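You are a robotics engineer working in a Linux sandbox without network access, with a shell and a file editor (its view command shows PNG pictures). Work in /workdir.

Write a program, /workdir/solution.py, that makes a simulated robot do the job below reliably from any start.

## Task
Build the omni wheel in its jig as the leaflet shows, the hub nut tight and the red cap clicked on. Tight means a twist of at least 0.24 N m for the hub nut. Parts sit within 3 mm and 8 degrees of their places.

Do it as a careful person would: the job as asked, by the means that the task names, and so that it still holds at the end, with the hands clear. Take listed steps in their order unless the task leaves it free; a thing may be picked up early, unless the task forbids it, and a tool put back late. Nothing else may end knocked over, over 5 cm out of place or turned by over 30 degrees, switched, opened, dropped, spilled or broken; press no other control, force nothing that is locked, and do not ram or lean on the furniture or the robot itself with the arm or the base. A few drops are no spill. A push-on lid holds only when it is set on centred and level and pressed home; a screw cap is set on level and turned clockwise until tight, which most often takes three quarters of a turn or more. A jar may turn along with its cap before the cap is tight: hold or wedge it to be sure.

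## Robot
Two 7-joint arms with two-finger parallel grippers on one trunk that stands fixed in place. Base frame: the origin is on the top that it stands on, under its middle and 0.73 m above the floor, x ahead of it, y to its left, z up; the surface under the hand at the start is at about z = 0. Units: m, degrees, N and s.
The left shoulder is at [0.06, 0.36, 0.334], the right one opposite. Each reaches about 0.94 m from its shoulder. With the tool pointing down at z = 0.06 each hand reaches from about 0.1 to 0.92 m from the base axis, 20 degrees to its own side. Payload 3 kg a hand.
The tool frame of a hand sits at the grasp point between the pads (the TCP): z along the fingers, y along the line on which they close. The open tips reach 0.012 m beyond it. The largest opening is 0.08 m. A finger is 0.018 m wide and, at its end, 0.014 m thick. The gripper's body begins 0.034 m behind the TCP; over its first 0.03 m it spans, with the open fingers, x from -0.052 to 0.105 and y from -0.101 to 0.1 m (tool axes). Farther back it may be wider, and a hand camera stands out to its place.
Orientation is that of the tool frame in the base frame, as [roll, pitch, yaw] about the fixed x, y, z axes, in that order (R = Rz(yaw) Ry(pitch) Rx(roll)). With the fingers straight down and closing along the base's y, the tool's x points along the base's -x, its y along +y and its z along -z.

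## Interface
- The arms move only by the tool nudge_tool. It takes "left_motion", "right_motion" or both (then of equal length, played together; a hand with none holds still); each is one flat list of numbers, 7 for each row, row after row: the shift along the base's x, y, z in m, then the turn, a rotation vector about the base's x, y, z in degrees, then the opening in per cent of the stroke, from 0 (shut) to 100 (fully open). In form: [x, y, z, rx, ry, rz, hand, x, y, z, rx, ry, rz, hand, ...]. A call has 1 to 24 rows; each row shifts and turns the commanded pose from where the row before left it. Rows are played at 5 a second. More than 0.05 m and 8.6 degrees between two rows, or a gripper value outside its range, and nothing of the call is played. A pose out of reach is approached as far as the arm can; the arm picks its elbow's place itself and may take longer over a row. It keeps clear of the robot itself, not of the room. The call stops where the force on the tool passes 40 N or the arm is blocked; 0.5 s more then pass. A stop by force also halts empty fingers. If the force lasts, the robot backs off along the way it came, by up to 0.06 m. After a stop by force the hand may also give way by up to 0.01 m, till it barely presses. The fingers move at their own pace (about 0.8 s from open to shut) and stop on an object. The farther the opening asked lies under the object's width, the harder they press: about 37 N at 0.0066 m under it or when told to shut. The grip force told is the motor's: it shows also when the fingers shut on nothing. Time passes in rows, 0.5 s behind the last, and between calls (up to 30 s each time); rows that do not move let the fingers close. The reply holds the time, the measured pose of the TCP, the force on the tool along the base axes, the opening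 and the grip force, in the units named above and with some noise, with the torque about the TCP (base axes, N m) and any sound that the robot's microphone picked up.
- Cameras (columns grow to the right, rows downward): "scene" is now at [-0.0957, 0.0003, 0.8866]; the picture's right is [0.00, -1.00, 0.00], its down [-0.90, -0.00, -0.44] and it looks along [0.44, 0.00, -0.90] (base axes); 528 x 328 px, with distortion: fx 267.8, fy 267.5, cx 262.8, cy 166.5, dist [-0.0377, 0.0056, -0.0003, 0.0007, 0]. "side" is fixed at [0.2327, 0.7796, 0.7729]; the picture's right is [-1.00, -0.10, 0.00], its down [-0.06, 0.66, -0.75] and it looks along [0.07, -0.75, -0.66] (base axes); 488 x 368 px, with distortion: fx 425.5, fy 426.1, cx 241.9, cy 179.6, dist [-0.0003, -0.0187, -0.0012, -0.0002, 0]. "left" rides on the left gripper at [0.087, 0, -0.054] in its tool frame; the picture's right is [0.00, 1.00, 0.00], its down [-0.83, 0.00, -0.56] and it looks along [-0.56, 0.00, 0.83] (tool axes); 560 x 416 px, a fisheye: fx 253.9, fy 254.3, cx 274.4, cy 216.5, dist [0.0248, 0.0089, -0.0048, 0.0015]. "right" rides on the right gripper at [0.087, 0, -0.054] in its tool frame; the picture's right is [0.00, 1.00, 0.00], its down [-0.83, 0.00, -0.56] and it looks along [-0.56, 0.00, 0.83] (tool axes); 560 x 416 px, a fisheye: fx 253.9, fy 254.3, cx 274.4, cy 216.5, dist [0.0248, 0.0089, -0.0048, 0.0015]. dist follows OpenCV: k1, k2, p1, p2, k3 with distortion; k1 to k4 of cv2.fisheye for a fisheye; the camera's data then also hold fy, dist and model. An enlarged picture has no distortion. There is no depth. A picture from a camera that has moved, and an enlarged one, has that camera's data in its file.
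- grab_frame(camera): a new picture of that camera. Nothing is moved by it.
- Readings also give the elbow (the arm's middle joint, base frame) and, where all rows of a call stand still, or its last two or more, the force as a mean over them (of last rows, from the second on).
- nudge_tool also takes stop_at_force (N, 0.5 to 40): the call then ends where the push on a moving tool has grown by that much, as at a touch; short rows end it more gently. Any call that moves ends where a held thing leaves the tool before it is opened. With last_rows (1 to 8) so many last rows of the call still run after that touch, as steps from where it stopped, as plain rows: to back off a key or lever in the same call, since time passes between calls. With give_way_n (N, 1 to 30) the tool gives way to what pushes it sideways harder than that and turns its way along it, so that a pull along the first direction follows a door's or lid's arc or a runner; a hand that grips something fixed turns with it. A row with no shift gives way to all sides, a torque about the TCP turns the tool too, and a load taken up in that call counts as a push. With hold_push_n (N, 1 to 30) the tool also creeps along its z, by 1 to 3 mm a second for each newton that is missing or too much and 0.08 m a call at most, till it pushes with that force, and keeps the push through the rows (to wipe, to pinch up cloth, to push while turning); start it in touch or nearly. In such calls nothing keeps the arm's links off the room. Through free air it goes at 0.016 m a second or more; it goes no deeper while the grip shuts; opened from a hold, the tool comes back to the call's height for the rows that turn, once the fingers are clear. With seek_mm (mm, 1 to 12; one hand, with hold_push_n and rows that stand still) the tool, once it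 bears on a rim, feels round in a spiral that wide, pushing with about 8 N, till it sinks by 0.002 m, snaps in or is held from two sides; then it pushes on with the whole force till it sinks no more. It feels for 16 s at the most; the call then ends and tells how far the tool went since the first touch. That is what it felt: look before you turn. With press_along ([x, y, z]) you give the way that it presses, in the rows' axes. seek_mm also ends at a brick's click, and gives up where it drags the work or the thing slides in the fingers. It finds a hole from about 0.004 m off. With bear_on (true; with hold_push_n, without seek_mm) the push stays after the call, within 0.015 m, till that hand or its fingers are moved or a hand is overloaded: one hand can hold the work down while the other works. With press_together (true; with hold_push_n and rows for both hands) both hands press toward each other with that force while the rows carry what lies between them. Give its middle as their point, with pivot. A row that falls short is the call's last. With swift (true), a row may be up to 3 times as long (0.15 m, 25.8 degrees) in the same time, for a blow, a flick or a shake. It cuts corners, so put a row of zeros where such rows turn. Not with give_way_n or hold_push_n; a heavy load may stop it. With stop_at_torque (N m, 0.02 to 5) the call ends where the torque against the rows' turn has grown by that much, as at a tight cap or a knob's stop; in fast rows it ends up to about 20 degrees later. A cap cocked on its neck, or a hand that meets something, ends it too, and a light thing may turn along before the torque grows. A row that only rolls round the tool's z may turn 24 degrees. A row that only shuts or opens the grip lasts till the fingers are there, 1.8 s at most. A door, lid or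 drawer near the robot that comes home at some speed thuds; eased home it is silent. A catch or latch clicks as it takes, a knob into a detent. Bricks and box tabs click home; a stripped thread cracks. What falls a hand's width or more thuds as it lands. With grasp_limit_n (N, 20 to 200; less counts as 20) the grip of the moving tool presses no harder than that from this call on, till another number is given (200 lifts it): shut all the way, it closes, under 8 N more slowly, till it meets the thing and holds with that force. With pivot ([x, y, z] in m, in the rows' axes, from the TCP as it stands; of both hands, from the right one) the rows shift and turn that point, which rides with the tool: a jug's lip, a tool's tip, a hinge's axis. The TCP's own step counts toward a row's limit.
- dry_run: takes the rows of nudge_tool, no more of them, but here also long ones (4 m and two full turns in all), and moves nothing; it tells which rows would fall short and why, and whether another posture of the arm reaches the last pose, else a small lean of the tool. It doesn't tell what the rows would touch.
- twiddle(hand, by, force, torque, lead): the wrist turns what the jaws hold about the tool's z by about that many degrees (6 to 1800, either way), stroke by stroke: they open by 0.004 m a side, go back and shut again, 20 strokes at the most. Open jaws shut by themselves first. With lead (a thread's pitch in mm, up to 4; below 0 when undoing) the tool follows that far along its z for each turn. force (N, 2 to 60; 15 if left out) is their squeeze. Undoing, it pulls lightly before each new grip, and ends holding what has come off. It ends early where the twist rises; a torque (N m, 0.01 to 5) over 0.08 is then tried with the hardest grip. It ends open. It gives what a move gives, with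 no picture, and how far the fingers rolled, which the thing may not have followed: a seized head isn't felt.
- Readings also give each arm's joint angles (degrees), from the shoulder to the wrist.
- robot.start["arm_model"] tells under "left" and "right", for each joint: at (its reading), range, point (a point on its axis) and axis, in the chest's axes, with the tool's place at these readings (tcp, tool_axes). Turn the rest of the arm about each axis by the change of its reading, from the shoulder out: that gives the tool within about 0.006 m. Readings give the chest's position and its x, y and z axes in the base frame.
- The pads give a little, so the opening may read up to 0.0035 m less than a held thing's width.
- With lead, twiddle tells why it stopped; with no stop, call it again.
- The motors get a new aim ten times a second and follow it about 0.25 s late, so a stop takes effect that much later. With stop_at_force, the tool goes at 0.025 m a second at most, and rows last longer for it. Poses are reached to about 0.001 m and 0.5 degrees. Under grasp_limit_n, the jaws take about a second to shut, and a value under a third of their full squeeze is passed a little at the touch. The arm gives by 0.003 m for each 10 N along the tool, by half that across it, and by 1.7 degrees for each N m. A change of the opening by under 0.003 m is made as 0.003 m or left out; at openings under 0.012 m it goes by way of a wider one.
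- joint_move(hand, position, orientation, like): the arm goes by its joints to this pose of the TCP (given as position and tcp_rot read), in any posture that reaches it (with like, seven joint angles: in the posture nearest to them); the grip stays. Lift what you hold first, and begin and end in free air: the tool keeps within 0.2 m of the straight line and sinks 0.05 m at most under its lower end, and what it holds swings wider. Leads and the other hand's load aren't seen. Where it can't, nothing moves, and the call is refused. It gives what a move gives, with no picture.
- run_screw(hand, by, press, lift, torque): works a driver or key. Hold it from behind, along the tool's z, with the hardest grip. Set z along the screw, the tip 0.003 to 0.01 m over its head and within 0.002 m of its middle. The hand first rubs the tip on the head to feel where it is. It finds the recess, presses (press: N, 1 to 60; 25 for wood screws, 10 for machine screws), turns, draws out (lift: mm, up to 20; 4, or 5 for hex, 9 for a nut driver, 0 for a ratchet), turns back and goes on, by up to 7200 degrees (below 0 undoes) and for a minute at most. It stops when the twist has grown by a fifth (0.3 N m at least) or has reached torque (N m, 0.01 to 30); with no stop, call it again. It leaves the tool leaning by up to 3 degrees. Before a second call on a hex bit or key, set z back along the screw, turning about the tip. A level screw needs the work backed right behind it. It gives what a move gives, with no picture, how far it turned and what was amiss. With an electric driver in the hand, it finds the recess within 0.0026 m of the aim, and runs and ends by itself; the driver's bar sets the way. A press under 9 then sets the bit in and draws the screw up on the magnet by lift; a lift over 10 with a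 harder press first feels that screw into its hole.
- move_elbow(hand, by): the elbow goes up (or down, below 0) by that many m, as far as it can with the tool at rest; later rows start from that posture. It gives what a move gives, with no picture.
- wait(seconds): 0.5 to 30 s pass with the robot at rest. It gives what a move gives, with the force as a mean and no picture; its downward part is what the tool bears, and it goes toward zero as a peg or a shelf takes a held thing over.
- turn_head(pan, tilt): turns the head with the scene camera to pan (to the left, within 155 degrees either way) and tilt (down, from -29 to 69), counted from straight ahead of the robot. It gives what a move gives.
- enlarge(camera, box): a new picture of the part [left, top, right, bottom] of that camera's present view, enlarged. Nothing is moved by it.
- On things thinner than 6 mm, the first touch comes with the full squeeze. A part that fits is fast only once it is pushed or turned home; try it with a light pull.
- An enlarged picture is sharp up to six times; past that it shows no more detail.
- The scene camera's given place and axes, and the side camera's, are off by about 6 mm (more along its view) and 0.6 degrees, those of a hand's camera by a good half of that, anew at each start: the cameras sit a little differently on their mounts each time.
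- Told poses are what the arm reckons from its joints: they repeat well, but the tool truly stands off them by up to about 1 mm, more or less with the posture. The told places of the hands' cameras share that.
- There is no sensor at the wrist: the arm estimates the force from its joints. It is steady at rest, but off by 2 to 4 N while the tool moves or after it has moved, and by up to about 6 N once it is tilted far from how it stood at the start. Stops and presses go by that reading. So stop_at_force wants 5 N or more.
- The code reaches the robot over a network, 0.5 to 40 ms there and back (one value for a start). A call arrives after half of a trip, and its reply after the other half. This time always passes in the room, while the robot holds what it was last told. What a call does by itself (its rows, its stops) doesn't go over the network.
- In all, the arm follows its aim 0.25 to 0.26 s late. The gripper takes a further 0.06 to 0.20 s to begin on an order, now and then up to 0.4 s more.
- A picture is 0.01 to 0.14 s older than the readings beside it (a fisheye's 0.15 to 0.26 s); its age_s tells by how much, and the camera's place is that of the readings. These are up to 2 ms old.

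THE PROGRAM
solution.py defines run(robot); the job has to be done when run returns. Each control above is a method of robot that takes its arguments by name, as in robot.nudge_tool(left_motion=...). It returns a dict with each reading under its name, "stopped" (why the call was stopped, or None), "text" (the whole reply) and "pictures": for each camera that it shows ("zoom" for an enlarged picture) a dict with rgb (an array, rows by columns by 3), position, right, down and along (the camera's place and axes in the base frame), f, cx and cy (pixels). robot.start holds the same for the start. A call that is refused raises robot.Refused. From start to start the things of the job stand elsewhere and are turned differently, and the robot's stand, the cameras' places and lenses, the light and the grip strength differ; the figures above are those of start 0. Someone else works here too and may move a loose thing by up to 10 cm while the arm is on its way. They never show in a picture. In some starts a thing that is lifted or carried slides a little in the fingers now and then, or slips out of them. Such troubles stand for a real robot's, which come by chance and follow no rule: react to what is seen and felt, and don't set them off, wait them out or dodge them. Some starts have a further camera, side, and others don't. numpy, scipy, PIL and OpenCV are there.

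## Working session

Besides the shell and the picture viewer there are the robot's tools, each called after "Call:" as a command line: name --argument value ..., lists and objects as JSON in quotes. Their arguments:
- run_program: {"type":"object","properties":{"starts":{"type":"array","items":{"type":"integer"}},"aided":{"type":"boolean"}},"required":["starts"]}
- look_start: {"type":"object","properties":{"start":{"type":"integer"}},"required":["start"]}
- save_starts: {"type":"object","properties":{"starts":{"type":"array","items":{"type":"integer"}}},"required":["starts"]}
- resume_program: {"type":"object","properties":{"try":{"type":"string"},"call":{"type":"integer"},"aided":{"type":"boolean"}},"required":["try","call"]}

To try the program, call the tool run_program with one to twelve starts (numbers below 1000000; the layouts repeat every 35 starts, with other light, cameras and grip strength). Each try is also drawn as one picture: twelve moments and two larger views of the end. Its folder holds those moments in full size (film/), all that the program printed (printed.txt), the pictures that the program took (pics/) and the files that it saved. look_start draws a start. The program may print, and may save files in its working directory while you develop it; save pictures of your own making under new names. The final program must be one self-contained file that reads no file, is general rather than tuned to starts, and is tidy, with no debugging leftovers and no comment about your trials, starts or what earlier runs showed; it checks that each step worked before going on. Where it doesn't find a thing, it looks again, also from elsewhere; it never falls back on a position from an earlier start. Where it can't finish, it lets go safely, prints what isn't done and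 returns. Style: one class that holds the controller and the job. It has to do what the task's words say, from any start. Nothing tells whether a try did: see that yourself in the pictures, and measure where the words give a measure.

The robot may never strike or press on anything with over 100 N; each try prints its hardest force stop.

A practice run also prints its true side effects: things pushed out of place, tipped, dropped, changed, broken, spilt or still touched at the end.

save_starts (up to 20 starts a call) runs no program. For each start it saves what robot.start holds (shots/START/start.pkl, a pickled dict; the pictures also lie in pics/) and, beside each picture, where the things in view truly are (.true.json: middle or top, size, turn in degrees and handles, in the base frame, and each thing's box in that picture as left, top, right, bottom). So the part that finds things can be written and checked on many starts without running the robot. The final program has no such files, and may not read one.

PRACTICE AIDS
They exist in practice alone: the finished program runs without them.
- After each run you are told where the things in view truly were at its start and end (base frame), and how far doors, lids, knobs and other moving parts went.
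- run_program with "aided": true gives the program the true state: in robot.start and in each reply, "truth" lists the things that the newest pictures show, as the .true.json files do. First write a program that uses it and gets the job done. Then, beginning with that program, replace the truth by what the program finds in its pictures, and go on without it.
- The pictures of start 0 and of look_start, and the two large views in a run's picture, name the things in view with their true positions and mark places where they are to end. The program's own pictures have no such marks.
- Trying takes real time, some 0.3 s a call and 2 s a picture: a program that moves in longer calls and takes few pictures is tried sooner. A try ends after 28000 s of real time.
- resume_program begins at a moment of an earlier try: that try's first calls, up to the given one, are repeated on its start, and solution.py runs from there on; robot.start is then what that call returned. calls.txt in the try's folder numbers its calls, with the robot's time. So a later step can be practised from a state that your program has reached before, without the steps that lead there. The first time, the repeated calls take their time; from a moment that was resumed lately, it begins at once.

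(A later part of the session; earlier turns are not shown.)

```bash
cd /workdir && wc -l src/*.py && cat src/f_job.py
```

```text
   86 src/a_geom.py
  207 src/b_shapes.py
  251 src/c_vision.py
  117 src/d_arm.py
   85 src/e_parts.py
  626 src/f_job.py
 1372 total
# ------------------------------------------------------------------ the job

class WheelBuilder:
    """Finds the parts and puts them together in the jig, each with the hand that reaches it best.
    A step that cannot be done raises RuntimeError."""

    def __init__(self, robot):
        self.robot, self.state, self.settled = robot, robot.start, True
        self.random = np.random.default_rng(0)
        self.things, self.steps = make_things(), make_steps()
        self.scene_error = pose()
        self.barred, self.ground = [], []
        self.arms = {}
        if robot.start["time"] > 0: return  #DBG
        for hand in HANDS:
            lens = robot.start["pictures"][hand]
            self.arms[hand] = Record(lens=lens, mount=inverse(self.tool(hand)) @ told_camera(lens), twist=np.zeros(6),
                                     aim=self.tool(hand), opening=STROKE, load=None)

    def log(self, *words):  #DBG
        def show(w):  #DBG
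            if isinstance(w, np.ndarray) and w.shape == (4, 4):  #DBG
                e = Rotation.from_matrix(w[:3, :3]).as_euler("xyz", degrees=True)  #DBG
                return "(%.1f %.1f %.1f | %.1f %.1f %.1f)" % (*(w[:3, 3] / MM), *e)  #DBG
            if isinstance(w, np.ndarray):  #DBG
                return "[" + " ".join(("%.1f" % x).replace(".0", "") for x in w.ravel()) + "]"  #DBG
            return "%.2f" % w if isinstance(w, (float, np.floating)) else str(w)  #DBG
        with open("log.txt", "a") as f:  #DBG
            print("%6.1f" % self.state["time"], *map(show, words), file=f)  #DBG

    def dump(self, k):  #DBG
        import pickle  #DBG
        self.act("wait", seconds=0.5); self.log("dump", k)  #DBG
        pickle.dump(dict(k=k, arms=self.arms, scene_error=self.scene_error, ground=self.ground, things={t.name: (t.pose, t.slot, t.fixed) for t in self.things.values()}), open("state_%.1f.pkl" % self.state["time"], "wb"))  #DBG

    def resume(self):  #DBG
        import pickle, glob  #DBG
        if self.arms: return 0  #DBG
        d = pickle.load(open(sorted(glob.glob("/workdir/runs/*/state_%.1f.pkl" % self.state["time"]))[-1], "rb"))  #DBG
        self.arms, self.scene_error, self.ground = d["arms"], d["scene_error"], d["ground"]  #DBG
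        for n, (p, s, f) in d["things"].items(): t = self.things[n]; t.pose, t.slot, t.fixed = p, s, f  #DBG
        return d["k"] or 1e-9 and -1  #DBG

    def sketch(self, picture, shape, place, others, name):  #DBG
        self.count = getattr(self, "count", 0) + 1  #DBG
        im = np.clip(picture.lens["rgb"][:, :, ::-1] * (120 / max(np.median(picture.lens["rgb"]), 60)), 0, 255).astype(np.uint8).copy()  #DBG
        for p in edges_in(picture, shape, place, others)[0][::2]:  #DBG
            cv2.circle(im, tuple(np.rint(p * 8).astype(int).tolist()), 8, (0, 255, 0), -1, cv2.LINE_AA, 3)  #DBG
        cv2.imwrite("v%03d_%d_%s.jpg" % (self.count, self.state["time"], name.replace(" ", "_")), im)  #DBG

    # -------------------------------------------------------------- readings and moves

    def tool(self, hand):
        axes = Rotation.from_euler("xyz", self.state[hand + "_tcp_rot"], degrees=True)
        return frame(self.state[hand + "_position"], axes.as_matrix())

    def joints(self, hand):
        return np.array(self.state[hand + "_joint angles"])

    def gap(self, hand):
        return self.state[hand + "_finger_gap"]

    def act(self, control, **arguments):
        """Calls one of the robot's controls; tells whether it ran to its end."""
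        self.state, self.settled = getattr(self.robot, control)(**arguments), False
        if self.state["stopped"]:  #DBG
            self.log("     stopped:", str(self.state["stopped"]).replace("the force on the tool changed by as much as was asked; the commanded pose now lies on the row's line, as far along as the tool got", "touch")[:200])  #DBG
        for text in self.state["text"].split("\n"):  #DBG
            if "sound" in text or "heard" in text:  #DBG
                self.log("     SOUND", text)  #DBG
        return not self.state["stopped"]

    def settle(self):
        if not self.settled:
            self.act("wait", seconds=0.5)
            self.settled = True

    def rows_to(self, hand, goal, pitch):
        arm = self.arms[hand]
        shift = goal[:3, 3] - arm.aim[:3, 3]
        turn = Rotation.from_matrix(goal[:3, :3] @ arm.aim[:3, :3].T).as_rotvec(degrees=True)
        count = int(max(np.linalg.norm(shift) / pitch, np.linalg.norm(turn) / 6)) + 1
        return np.tile(np.r_[shift / count, turn / count, 100 * arm.opening / STROKE], (count, 1))

    def can_glide(self, hand, goal):
        text = self.robot.dry_run(**{hand + "_motion": self.rows_to(hand, goal, 0.02).ravel().tolist()})["text"]
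        if "every row is in reach" not in text:  #DBG
            self.log("     dry run:", text[:300])  #DBG
        return "every row is in reach" in text

    def glide(self, hand, goal, pitch=0.02, **options):
        """Moves the tool along a straight line; tells whether it got to the end."""
        arm, rows = self.arms[hand], self.rows_to(hand, goal, pitch)
        done = all(self.act("nudge_tool", **{hand + "_motion": rows[k:k + 24].ravel().tolist()}, **options)
                   for k in range(0, len(rows), 24))
        here, way = self.tool(hand), unit(goal[:3, 3] - arm.aim[:3, 3])
        arm.aim = goal if done else frame(goal[:3, 3] + way * (way @ (here[:3, 3] - goal[:3, 3])), goal[:3, :3])
        if not is_within(arm.aim, here, spread(3, 3, 4, 3, 3, 3)):
            self.log("     off aim", arm.aim, here, self.state["text"][-200:])  #DBG
            arm.aim, done = here, False
        return done

    def rise(self, hand, height, pitch=0.02):
        return self.glide(hand, raised(self.arms[hand].aim, height), pitch)

    def set_fingers(self, hand, opening):
        self.arms[hand].opening = opening
        self.glide(hand, self.arms[hand].aim)

    def swing(self, hand, joints):
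        """Moves the joints straight to a posture, in pieces; tells whether they got there."""
        start = self.joints(hand)
        count = int(np.abs((joints - start) / [40, 30, 40, 30, 50, 50, 90]).max()) + 1
        for posture in np.linspace(start, joints, count + 1)[1:]:
            tool = forward(hand, posture)[0]
            try:
                done = self.act("joint_move", hand=hand, position=tool[:3, 3].tolist(), like=posture.tolist(),
                                orientation=Rotation.from_matrix(tool[:3, :3]).as_euler("xyz", degrees=True).tolist())
            except self.robot.Refused:
                import sys; self.log("     refused", hand, start, posture, sys.exc_info()[1])  #DBG
                return False
            self.arms[hand].aim = tool if done else self.tool(hand)
            if not done:
                return False
        if np.abs(self.joints(hand) - joints).max() > 10:  #DBG
            self.log("     other posture", hand, joints, self.joints(hand))  #DBG
        return True

    def follow_route(self, hand, joints):
        for detour in range(4):
            if all(self.swing(hand, posture) for posture in self.route(hand, joints, detour)):
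                return
        raise RuntimeError(f"the {hand} arm did not get through")

    def park(self, hands=HANDS):
        for hand in hands:
            if np.abs(self.joints(hand) - PARKED).max() > 8:
                self.follow_route(hand, PARKED)

    def travel(self, way):
        """Takes an arm to a posture by a clear way, with the other one parked."""
        self.park([hand for hand in HANDS if hand != way.hand])
        self.follow_route(way.hand, way.joints)

    # -------------------------------------------------------------- keeping clear

    def known(self):
        return [thing for thing in self.things.values() if thing.pose is not None]

    def clearance(self, hand, joints, gap, near=None):
        """For each posture, the room that the arm has from the robot and from all else. When it is
        at work near some things, the fingers and their load may touch these and the table."""
        tool, centres = forward(hand, joints)
        load, tips = self.arms[hand].load, finger_balls(gap)
        if load is not None:
            tips = np.vstack([tips, np.insert(carry(load.pose, load.part.shape.points[::9]), 3, 0, axis=1)])
        balls = np.vstack([hand_balls(), tips])
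        points = balls[:, :3] @ np.swapaxes(tool[:, :3, :3], 1, 2) + tool[:, None, :3, 3]
        own = [between_balls(points, balls[:, 3], centres[:, UPPER], RADII[UPPER]),
               (from_trunk(points) - balls[:, 3]).min(1), (from_trunk(centres[:, FAR]) - RADII[FAR]).min(1)]
        points, radii = np.concatenate([centres[:, OUTER], points], 1), np.r_[RADII[OUTER], balls[:, 3]]
        other = HANDS[hand == "left"]
        other_tool, other_centres = forward(other, self.joints(other) if near is None else PARKED)
        own.append(between_balls(points, radii, np.vstack([other_centres, carry(other_tool, [[0, 0, -0.06]])]),
                                 np.r_[RADII, 0.11]) - 0.02)

        def least(distances, may_touch):
            return (distances - radii)[:, :-len(tips) if may_touch else None].min(1)

        room = [least(points[..., 2] - 0.02, False) if near is None else least(points[..., 2], True)]
        for thing in self.known():
            local = carry(inverse(thing.pose), points)
            if thing.name == "leaflet":
                room.append(least(np.minimum(thing.shape.distance(local) - 0.015, 0.26 - local[..., 1]), False))
            elif (np.linalg.norm(local - thing.shape.middle, axis=-1) - radii).min() < thing.shape.radius + 0.03:
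                room.append(least(thing.shape.distance(local), thing.name in (near or ())))
        return np.stack([np.min(own, 0), np.min(room, 0)], 1)

    def route(self, hand, end, detour):
        """The shortest clear way to a posture by way of others; a detour shuns the plainest ways."""
        start, gap = self.joints(hand), self.gap(hand)
        nodes = [start, end, PARKED]
        for posture in (start, end, (start + end) / 2):
            tool = forward(hand, posture)[0]
            for height in (0.11, 0.16, 0.22, 0.3, 0.4):
                choice = postures(hand, raised(tool, height - tool[2, 3])) if height > tool[2, 3] + 0.02 else ()
                if len(choice):
                    posture = choice[np.abs(choice - posture).sum(1).argmin()]
                    nodes.append(posture)
        mixes = self.random.dirichlet([0.7] * 3, 25) @ nodes[:3] + self.random.normal(0, 15, (25, 7))
        nodes = np.vstack([nodes, np.clip(mixes, LOWEST + 5, HIGHEST - 5)])
        clear = self.clearance(hand, nodes, gap)
        usable = (clear > (-4 * MM, 15 * MM)).all(1) | (np.arange(len(nodes)) < 3)
        nodes, clear = nodes[usable], clear[usable]
        lengths = np.linalg.norm((nodes[:, None] - nodes) * [1, 1, 1, 1, 0.6, 0.6, 0.3], axis=2) + 10
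        lengths *= self.random.uniform(1, 1 + detour, lengths.shape)
        lengths[0, 1] *= not detour
        checked = set()
        while True:
            before, path = dijkstra(lengths, indices=0, return_predecessors=True)[1], [1]
            while path[0] > 0:
                path.insert(0, before[path[0]])
            if path[0] < 0:
                raise RuntimeError(f"the {hand} arm has no clear way")
            legs = [leg for leg in zip(path, path[1:]) if leg not in checked]
            if not legs:
                if len(path) > 2:  #DBG
                    self.log("     via", hand, *[forward(hand, nodes[k])[0] for k in path[1:-1]])  #DBG
                return nodes[path[1:]]
            a, b = legs[0]
            checked.add((a, b))
            along = np.linspace(nodes[a], nodes[b], int(lengths[a, b] / 2) + 2)
            need = np.minimum((5 * MM, 25 * MM), np.minimum(clear[a], clear[b]) - 2 * MM)
            if (self.clearance(hand, along, gap) < need).any():
                lengths[a, b] = lengths[b, a] = 0

    def reach(self, hand, tool, lift=0.0, gap=STROKE, near=()):
        """The best posture from which a hand can go straight down by lift to a pose, or None."""
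        if any(hand == other and is_within(tool, place, spread(*[10] * 6)) for other, place in self.barred):
            return None
        ends = []
        for place in (tool, raised(tool, lift)):
            choice = postures(hand, place)
            choice = choice[awkwardness(choice) < 9]
            if not len(choice):
                return None
            clear = self.clearance(hand, choice, gap, near)
            cost = awkwardness(choice) + 2 * (np.maximum(0, 1 - clear / (15 * MM)) ** 2).sum(1)
            ends.append((choice, np.where((clear > (-4 * MM, 0)).all(1), cost, np.inf)))
        (low, low_cost), (high, high_cost) = ends
        change = np.abs(low[:, None] - high).max(2)
        cost = (low_cost[:, None] + high_cost) / 2 + (change / 35) ** 3 + np.abs(high - self.joints(hand)).sum(1) / 500
        best = np.unravel_index(cost.argmin(), cost.shape)
        return Record(hand=hand, tool=tool, joints=high[best[1]], cost=cost[best]) if cost[best] < 15 else None

    def best_way(self, hand, part, place, grip, lift, near):
        """The best way for a hand to a grip on a part that is at a place, or None."""
        ways = [self.reach(hand, likeness @ grip.pose, lift, grip.opening, near)
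                for likeness in likenesses(part.shape, place)]
        return min(filter(None, ways), key=lambda way: way.cost, default=None)

    def way_to_seat(self, hand, part, grip, step):
        seat = raised(self.things[step.base].pose @ step.seat, part.let_go)
        near = [thing.name for thing in self.known() if thing.fixed]
        return self.best_way(hand, part, seat, grip, part.hover - part.let_go, near)

    def way_to_part(self, hand, part, grip):
        way = self.best_way(hand, part, part.pose, grip, HOVER, [part.name] + ["rack"] * (part.slot is not None))
        if way:
            way.part, way.grip = part, grip
            way.cost += grip.cost
        return way

    # -------------------------------------------------------------- looking

    def view(self, hand):
        arm = self.arms[hand]
        return make_view(arm.lens, twisted(self.tool(hand) @ arm.mount, arm.twist))

    def enlarge(self, camera, box):
        self.settle()
        data = self.robot.enlarge(camera=camera, box=box.tolist())["pictures"]["zoom"]
        if camera == "scene":
            return make_picture(data, self.scene_error @ told_camera(data))
        picture = make_picture(data, twisted(told_camera(data), self.arms[camera].twist))
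        picture.tool = told_camera(data) @ inverse(self.arms[camera].mount)
        return picture

    def blockers(self, hand, name):
        """What may stand between a hand's camera and a thing."""
        tool, load = self.tool(hand), self.arms[hand].load
< truncated lines 280-345 >
...int8))  #DBG
        return missing

    def survey(self, wanted):
        """Looks over the whole table with the head's camera; tells what was not found."""
        self.park()
        self.act("turn_head", pan=0, tilt=64)
        self.settle()
        data = self.robot.grab_frame(camera="scene")["pictures"]["scene"]
        view = make_view(data, self.scene_error @ told_camera(data))
        plan = self.plan_view("scene", view, TABLE_LOW, TABLE_HIGH, 3, 1.25 * MM)
        return self.identify(plan, wanted, TABLE_LOW, TABLE_HIGH)

    def look_round(self, wanted):
        """Looks with the hands' cameras where the arms' columns hide the table from the head."""
        for hand in HANDS:
            y = -0.52 * MIRROR[hand][1]
            way = wanted and self.reach(hand, pose(0.36, y, 0.32, 180) @ DOWN)
            if way:
                self.travel(way)
                low, high = np.array([-0.08, y - 0.2]), np.array([0.5, y + 0.2])
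                wanted = self.identify(self.plan_view(hand, self.view(hand), low, high, 2, MM), wanted, low, high)
        return wanted

    def search_again(self, name):
        """Looks for all the loose things anew, as one of them is not where it was."""
        wanted = [thing.name for thing in self.things.values() if not thing.fixed and thing.slot is None]
        if name in self.survey(wanted) and self.look_round([name]):
            raise RuntimeError(f"the {name} is nowhere to be seen")

    def calibrate(self, hand):
        """Finds how a hand's camera sits on its mount by looking at the jig from all sides;
        returns the jig's pose."""
        arm, jig = self.arms[hand], self.things["jig"]
        ways = [self.reach(hand, jig.pose @ pose(z=0.14, yaw=yaw) @ DOWN) for yaw in range(0, 360, 45)]
        ways = sorted((way for way in ways if way and way.cost < 6), key=lambda way: way.joints[6])
        sightings, guess = [], jig.pose
        for k in sorted({round(share * (len(ways) - 1)) for share in np.linspace(0, 1, 4) if ways}):
            self.travel(ways[k])
            doubt = 14 if sightings else 28
            seen = self.measure(hand, jig, guess, spread(doubt, doubt, 6, 0, 0, 3), spread(20, 20, 6, 1, 1, 3))
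            if seen.score > 0.4:
                sightings.append((seen.picture.camera, inverse(seen.picture.camera) @ seen.pose, seen.information))
                guess = pose(*seen.pose[:2, 3], 0, yaw_of(seen.pose))
        if len(sightings) < 2:
            raise RuntimeError("the jig was not seen from near by")
        arm.twist, place = solve_mount(sightings, guess)
        self.log("calibrated", hand, arm.twist / spread(*[1] * 6), place)  #DBG
        return place

    def take_stock(self):
        """Finds all the things, and sets the head's camera right by what the hands see of the jig."""
        missing = self.survey([name for name in self.things if name not in ROLLERS])
        for name in ("leaflet", "jig"):
            if name in missing:
                raise RuntimeError(f"the {name} is nowhere to be seen")
            self.things[name].fixed = True
        for hand in HANDS:
            correction = self.calibrate(hand) @ inverse(self.things["jig"].pose)
            self.scene_error = correction @ self.scene_error
            for thing in self.known():
                thing.pose = correction @ thing.pose
        self.look_round(missing)
        self.ground = [thing.pose[:2, 3] for thing in self.known()] + [(0.06, -0.36), (0.06, 0.36)]

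    # -------------------------------------------------------------- picking

    def choose(self, step):
        """The best way to a part for this step: with a grip that leads on to its seat, or else with a mover."""
        parts = [self.things[name] for name in step.parts if not self.things[name].fixed]
        for part in parts:
            if part.pose is None:
                self.search_again(part.name if part.slot is None else "rack")
        ways = []
        for hand, grip in itertools.product(HANDS, parts[0].grips):
            onward = self.way_to_seat(hand, parts[0], grip, step)
            for way in filter(None, [self.way_to_part(hand, part, grip) for part in parts if onward]):
                way.cost, way.is_final = way.cost + onward.cost, True
                ways.append(way)
            self.log("   options", hand, onward and onward.cost, *[way.cost for way in ways if way.hand == hand and way.grip is grip])  #DBG
        if not any(way.cost < 7 for way in ways):
            for way in filter(None, itertools.starmap(self.way_to_part, itertools.product(HANDS, parts, parts[0].movers))):
                way.cost, way.is_final = way.cost + 5, False
                ways.append(way)
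        if not ways:
            raise RuntimeError("no hand reaches the part")
        return min(ways, key=lambda way: way.cost)

    def spot(self, hand, part):
        """Measures a part on the table from above; tells whether it is there."""
        span = spread(12, 12, 0, 0, 0, 8)
        for thing in ([] if part.slot is None else [self.things["rack"]]) + [part]:
            seen = self.measure(hand, thing, thing.pose, span, spread(10, 10, 0.5, 0.1, 0.1, 8))
            if seen.score < 0.45:
                thing.misses.append(thing.pose)
                self.search_again(thing.name)
                return False
            self.put(thing, seen.pose)
            span = spread(2, 2, 0, 0, 0, 2)
        return True

    def pick(self, way):
        """Takes a part from the table; tells whether it is in the hand."""
        hand, part, grip, arm = way.hand, way.part, way.grip, self.arms[way.hand]
        self.log("pick", part.name, hand, way.tool, way.joints, way.cost)  #DBG
        self.travel(way)
        self.set_fingers(hand, grip.opening)
        if not self.spot(hand, part):
            return False
        place = nearest_likeness(part.shape, part.pose, way.tool @ inverse(grip.pose))
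        tool = place @ grip.pose
        if not self.reach(hand, tool, HOVER, grip.opening, [part.name] + ["rack"] * (part.slot is not None)):
            return False
        self.glide(hand, raised(tool, HOVER))
        if not (self.can_glide(hand, tool) and self.glide(hand, tool, stop_at_force=9)):
            self.barred.append((hand, tool))
            self.glide(hand, raised(tool, HOVER))
            return False
        seen = self.measure(hand, part, place, spread(4, 4, 0, 0, 0, 4), spread(4, 4, 0.5, 0.1, 0.1, 4))
        if seen.score > 0.4:
            centred = frame(np.r_[(seen.pose @ grip.pose)[:2, 3], tool[2, 3]], (seen.pose @ grip.pose)[:3, :3])
            if not is_within(centred, self.tool(hand), spread(1, 0.7, 5, 5, 5, 1.5)):
                self.glide(hand, centred, stop_at_force=9)
            self.set_fingers(hand, 0)
            self.log("   gap", self.gap(hand) / MM, self.state[hand + "_gripper_force"])  #DBG
            if -4.5 * MM < self.gap(hand) - grip.width < 2.5 * MM:
                arm.load = Record(part=part, grip=grip, pose=inverse(grip.pose), gap=self.gap(hand))
                part.pose = part.slot = None
                self.rise(hand, 10 * MM, 3 * MM)
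                self.rise(hand, HOVER - 10 * MM)
                return self.is_holding(hand)
            self.set_fingers(hand, grip.opening)
        self.glide(hand, raised(tool, HOVER))
        return False

    def is_holding(self, hand):
        arm = self.arms[hand]
        if arm.load is not None and self.gap(hand) < arm.load.gap - 6 * MM:
            self.log("LOST", arm.load.part.name, self.tool(hand))  #DBG
            arm.load = None
        return arm.load is not None

    def free_places(self, part, near):
        """Places among the things on the table where a part would lie clear of all, the best first."""
        x, y = np.meshgrid(np.arange(0.16, 0.62, 0.02), np.arange(-0.5, 0.51, 0.02))
        spots = np.stack([x.ravel(), y.ravel(), 0 * x.ravel()], 1)
        room = np.min([from_trunk(spots) - 0.05] + [thing.shape.distance(carry(inverse(thing.pose), spots))
                                                    - 0.05 * (thing.name == "leaflet") for thing in self.known()], 0)
        merit = np.minimum(room - part.shape.radius, 0.05) - 0.08 * np.linalg.norm(spots - near, axis=1)
        outline_of_table = cv2.convexHull(np.array(self.ground, np.float32))
        return [pose(*spots[k, :2], part.rest) for k in np.argsort(-merit) if room[k] > part.shape.radius + 0.012
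                and cv2.pointPolygonTest(outline_of_table, spots[k, :2], True) > 0]

    def set_down(self, hand):
        """Lays the part in the hand where it can be taken with a proper grip."""
        load = self.arms[hand].load
        part = load.part
        for place, yaw in itertools.product(self.free_places(part, self.tool(hand)[:3, 3])[::3], (0, 45)):
            place = place @ pose(yaw=yaw)
            way = self.best_way(hand, part, place, load.grip, HOVER, ())
            again = [self.best_way(other, part, place, part.grips[0], HOVER, ()) for other in HANDS] if way else ()
            if way and way.cost < 4 and any(other and other.cost < 2 for other in again):
                break
        else:
            raise RuntimeError(f"there is no free place for the {part.name}")
        self.log("set down", part.name, place, way.joints, way.cost)  #DBG
        self.travel(way)
        if self.is_holding(hand):
            self.glide(hand, raised(way.tool, 15 * MM), stop_at_force=9)
            self.glide(hand, raised(way.tool, -1 * MM), 2 * MM, stop_at_force=6)
            self.let_go(hand)
            part.pose = pose(*part.pose[:2, 3], part.rest, yaw_of(part.pose))
            self.glide(hand, raised(way.tool, HOVER))

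    # -------------------------------------------------------------- fitting

    def aim_at_seat(self, hand, step):
        """Measures the part in the hand and the thing that takes it; returns the tool's pose at the seat."""
        load, base = self.arms[hand].load, self.things[step.base]
        sway = 0 if load.part.name in ROLLERS else 6
        seen = self.measure(hand, load.part, self.tool(hand) @ load.pose,
                            spread(4, 0, 4, 0, sway, 0), spread(4, 0.5, 3, 1, sway, 2))
        load.pose = inverse(seen.picture.tool) @ seen.pose
        seen = self.measure(hand, base, base.pose, spread(2.5, 2.5, 0, 0, 0, 2), spread(2, 2, 0.3, 0.2, 0.2, 2))
        base.pose = seen.pose
        seat = nearest_likeness(load.part.shape, base.pose @ step.seat, self.tool(hand) @ load.pose)
        return seat @ inverse(load.pose)

    def lower(self, hand, goal, depth):
        """Feeds the part in the hand down to a height over its seat, pecking round about where it
        meets an edge; tells whether it got there."""
        part = self.arms[hand].load.part
        self.glide(hand, raised(goal, part.hover))
        self.glide(hand, raised(goal, part.entry + 3 * MM), stop_at_force=9)
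        target = goal
        for peck in range(8):
            self.glide(hand, raised(target, depth - 1.5 * MM), 2 * MM, stop_at_force=7)
            height = self.tool(hand)[2, 3] - goal[2, 3]
            self.log("   peck", peck, "height", height / MM, "err", (self.tool(hand)[:2, 3] - goal[:2, 3]) / MM, np.array(self.state[hand + "_force"]))  #DBG
            if height < depth + 1.5 * MM:
                return True
            target = pose(*(0.45 * MM * np.sqrt(peck) * spin(2, 137.5 * peck)[:2, 0])) @ goal
            self.glide(hand, raised(target, height + 2 * MM))
        return False

    def let_go(self, hand):
        arm = self.arms[hand]
        part = arm.load.part
        part.pose = self.tool(hand) @ arm.load.pose
        self.set_fingers(hand, arm.load.grip.opening)
        arm.load = None

    def is_seated(self, hand, part, seat):
        seen = self.measure(hand, part, seat, spread(3, 3, 4, 0, 0, 4), spread(3, 3, 3, 3, 3 * (part.name not in ROLLERS), 4))
        if seen.score > 0.4 and is_within(seat, seen.pose, spread(2.2, 2.2, 2.2, 5, 5, 5)):
            part.pose = pose(*seen.pose[:2, 3], seat[2, 3], yaw_of(seen.pose))
            return True
        return False

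    def fit_part(self, hand, step):
        """Sets the part in the hand on its seat; tells whether it is there."""
        part = self.arms[hand].load.part
        way = self.way_to_seat(hand, part, self.arms[hand].load.grip, step)
        self.log("fit", part.name, hand, way.tool, way.joints, way.cost)  #DBG
        self.travel(way)
        for attempt in range(3):
            if not self.is_holding(hand):
                return False
            goal = self.aim_at_seat(hand, step)
            seat = goal @ self.arms[hand].load.pose
            if self.lower(hand, goal, part.entry if part.name in ("nut", "cap") else part.let_go):
                break
            self.glide(hand, raised(goal, part.hover))
        else:
            raise RuntimeError(f"the {part.name} does not go in")
        if part.name == "nut":
            self.screw_on(hand, goal)
        if part.name == "cap":
            self.press_on(hand, goal)
        self.let_go(hand)
        self.glide(hand, raised(goal, part.let_go + 50 * MM))
        if not self.is_seated(hand, part, seat):
            self.log("NOT SEATED")  #DBG
            part.pose = seat  #DBG
        part.fixed = True
        return True

    def screw_on(self, hand, goal):
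        for k in range(6):
            self.act("twiddle", hand=hand, by=720, force=20, torque=0.35, lead=1.5)
            self.log("twiddle", (self.tool(hand)[2, 3] - goal[2, 3]) / MM, self.state["text"][-600:])  #DBG
            self.arms[hand].aim = self.tool(hand)
            if self.tool(hand)[2, 3] - goal[2, 3] < 1 * MM:
                break

    def press_on(self, hand, goal):
        self.glide(hand, raised(goal, -10 * MM), MM, stop_at_force=33)
        self.log("press", (self.tool(hand)[2, 3] - goal[2, 3]) / MM, self.state["text"][-900:])  #DBG

    def do_step(self, step):
        self.log("STEP", step.title)  #DBG
        for attempt in range(8):
            way = self.choose(step)
            if not self.pick(way):
                continue
            if not way.is_final:
                self.set_down(way.hand)
            elif self.fit_part(way.hand, step):
                return
        raise RuntimeError("all tries failed")

    def build(self):
        done = 0
        try:
            first = self.resume()  #DBG
            if first: self.take_stock = lambda: 0  #DBG
            self.take_stock()
            for done, step in enumerate(self.steps):
                if done < first: continue  #DBG
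                self.dump(done)  #DBG
                self.do_step(step)
            self.park()
            print("The wheel is built.")
        except (RuntimeError, self.robot.Refused) as trouble:
            self.log("FAILED", trouble)  #DBG
            print(f"Stopped: {trouble}. Not done: {', '.join(step.title for step in self.steps[done:])}.")


def run(robot):
    WheelBuilder(robot).build()
```

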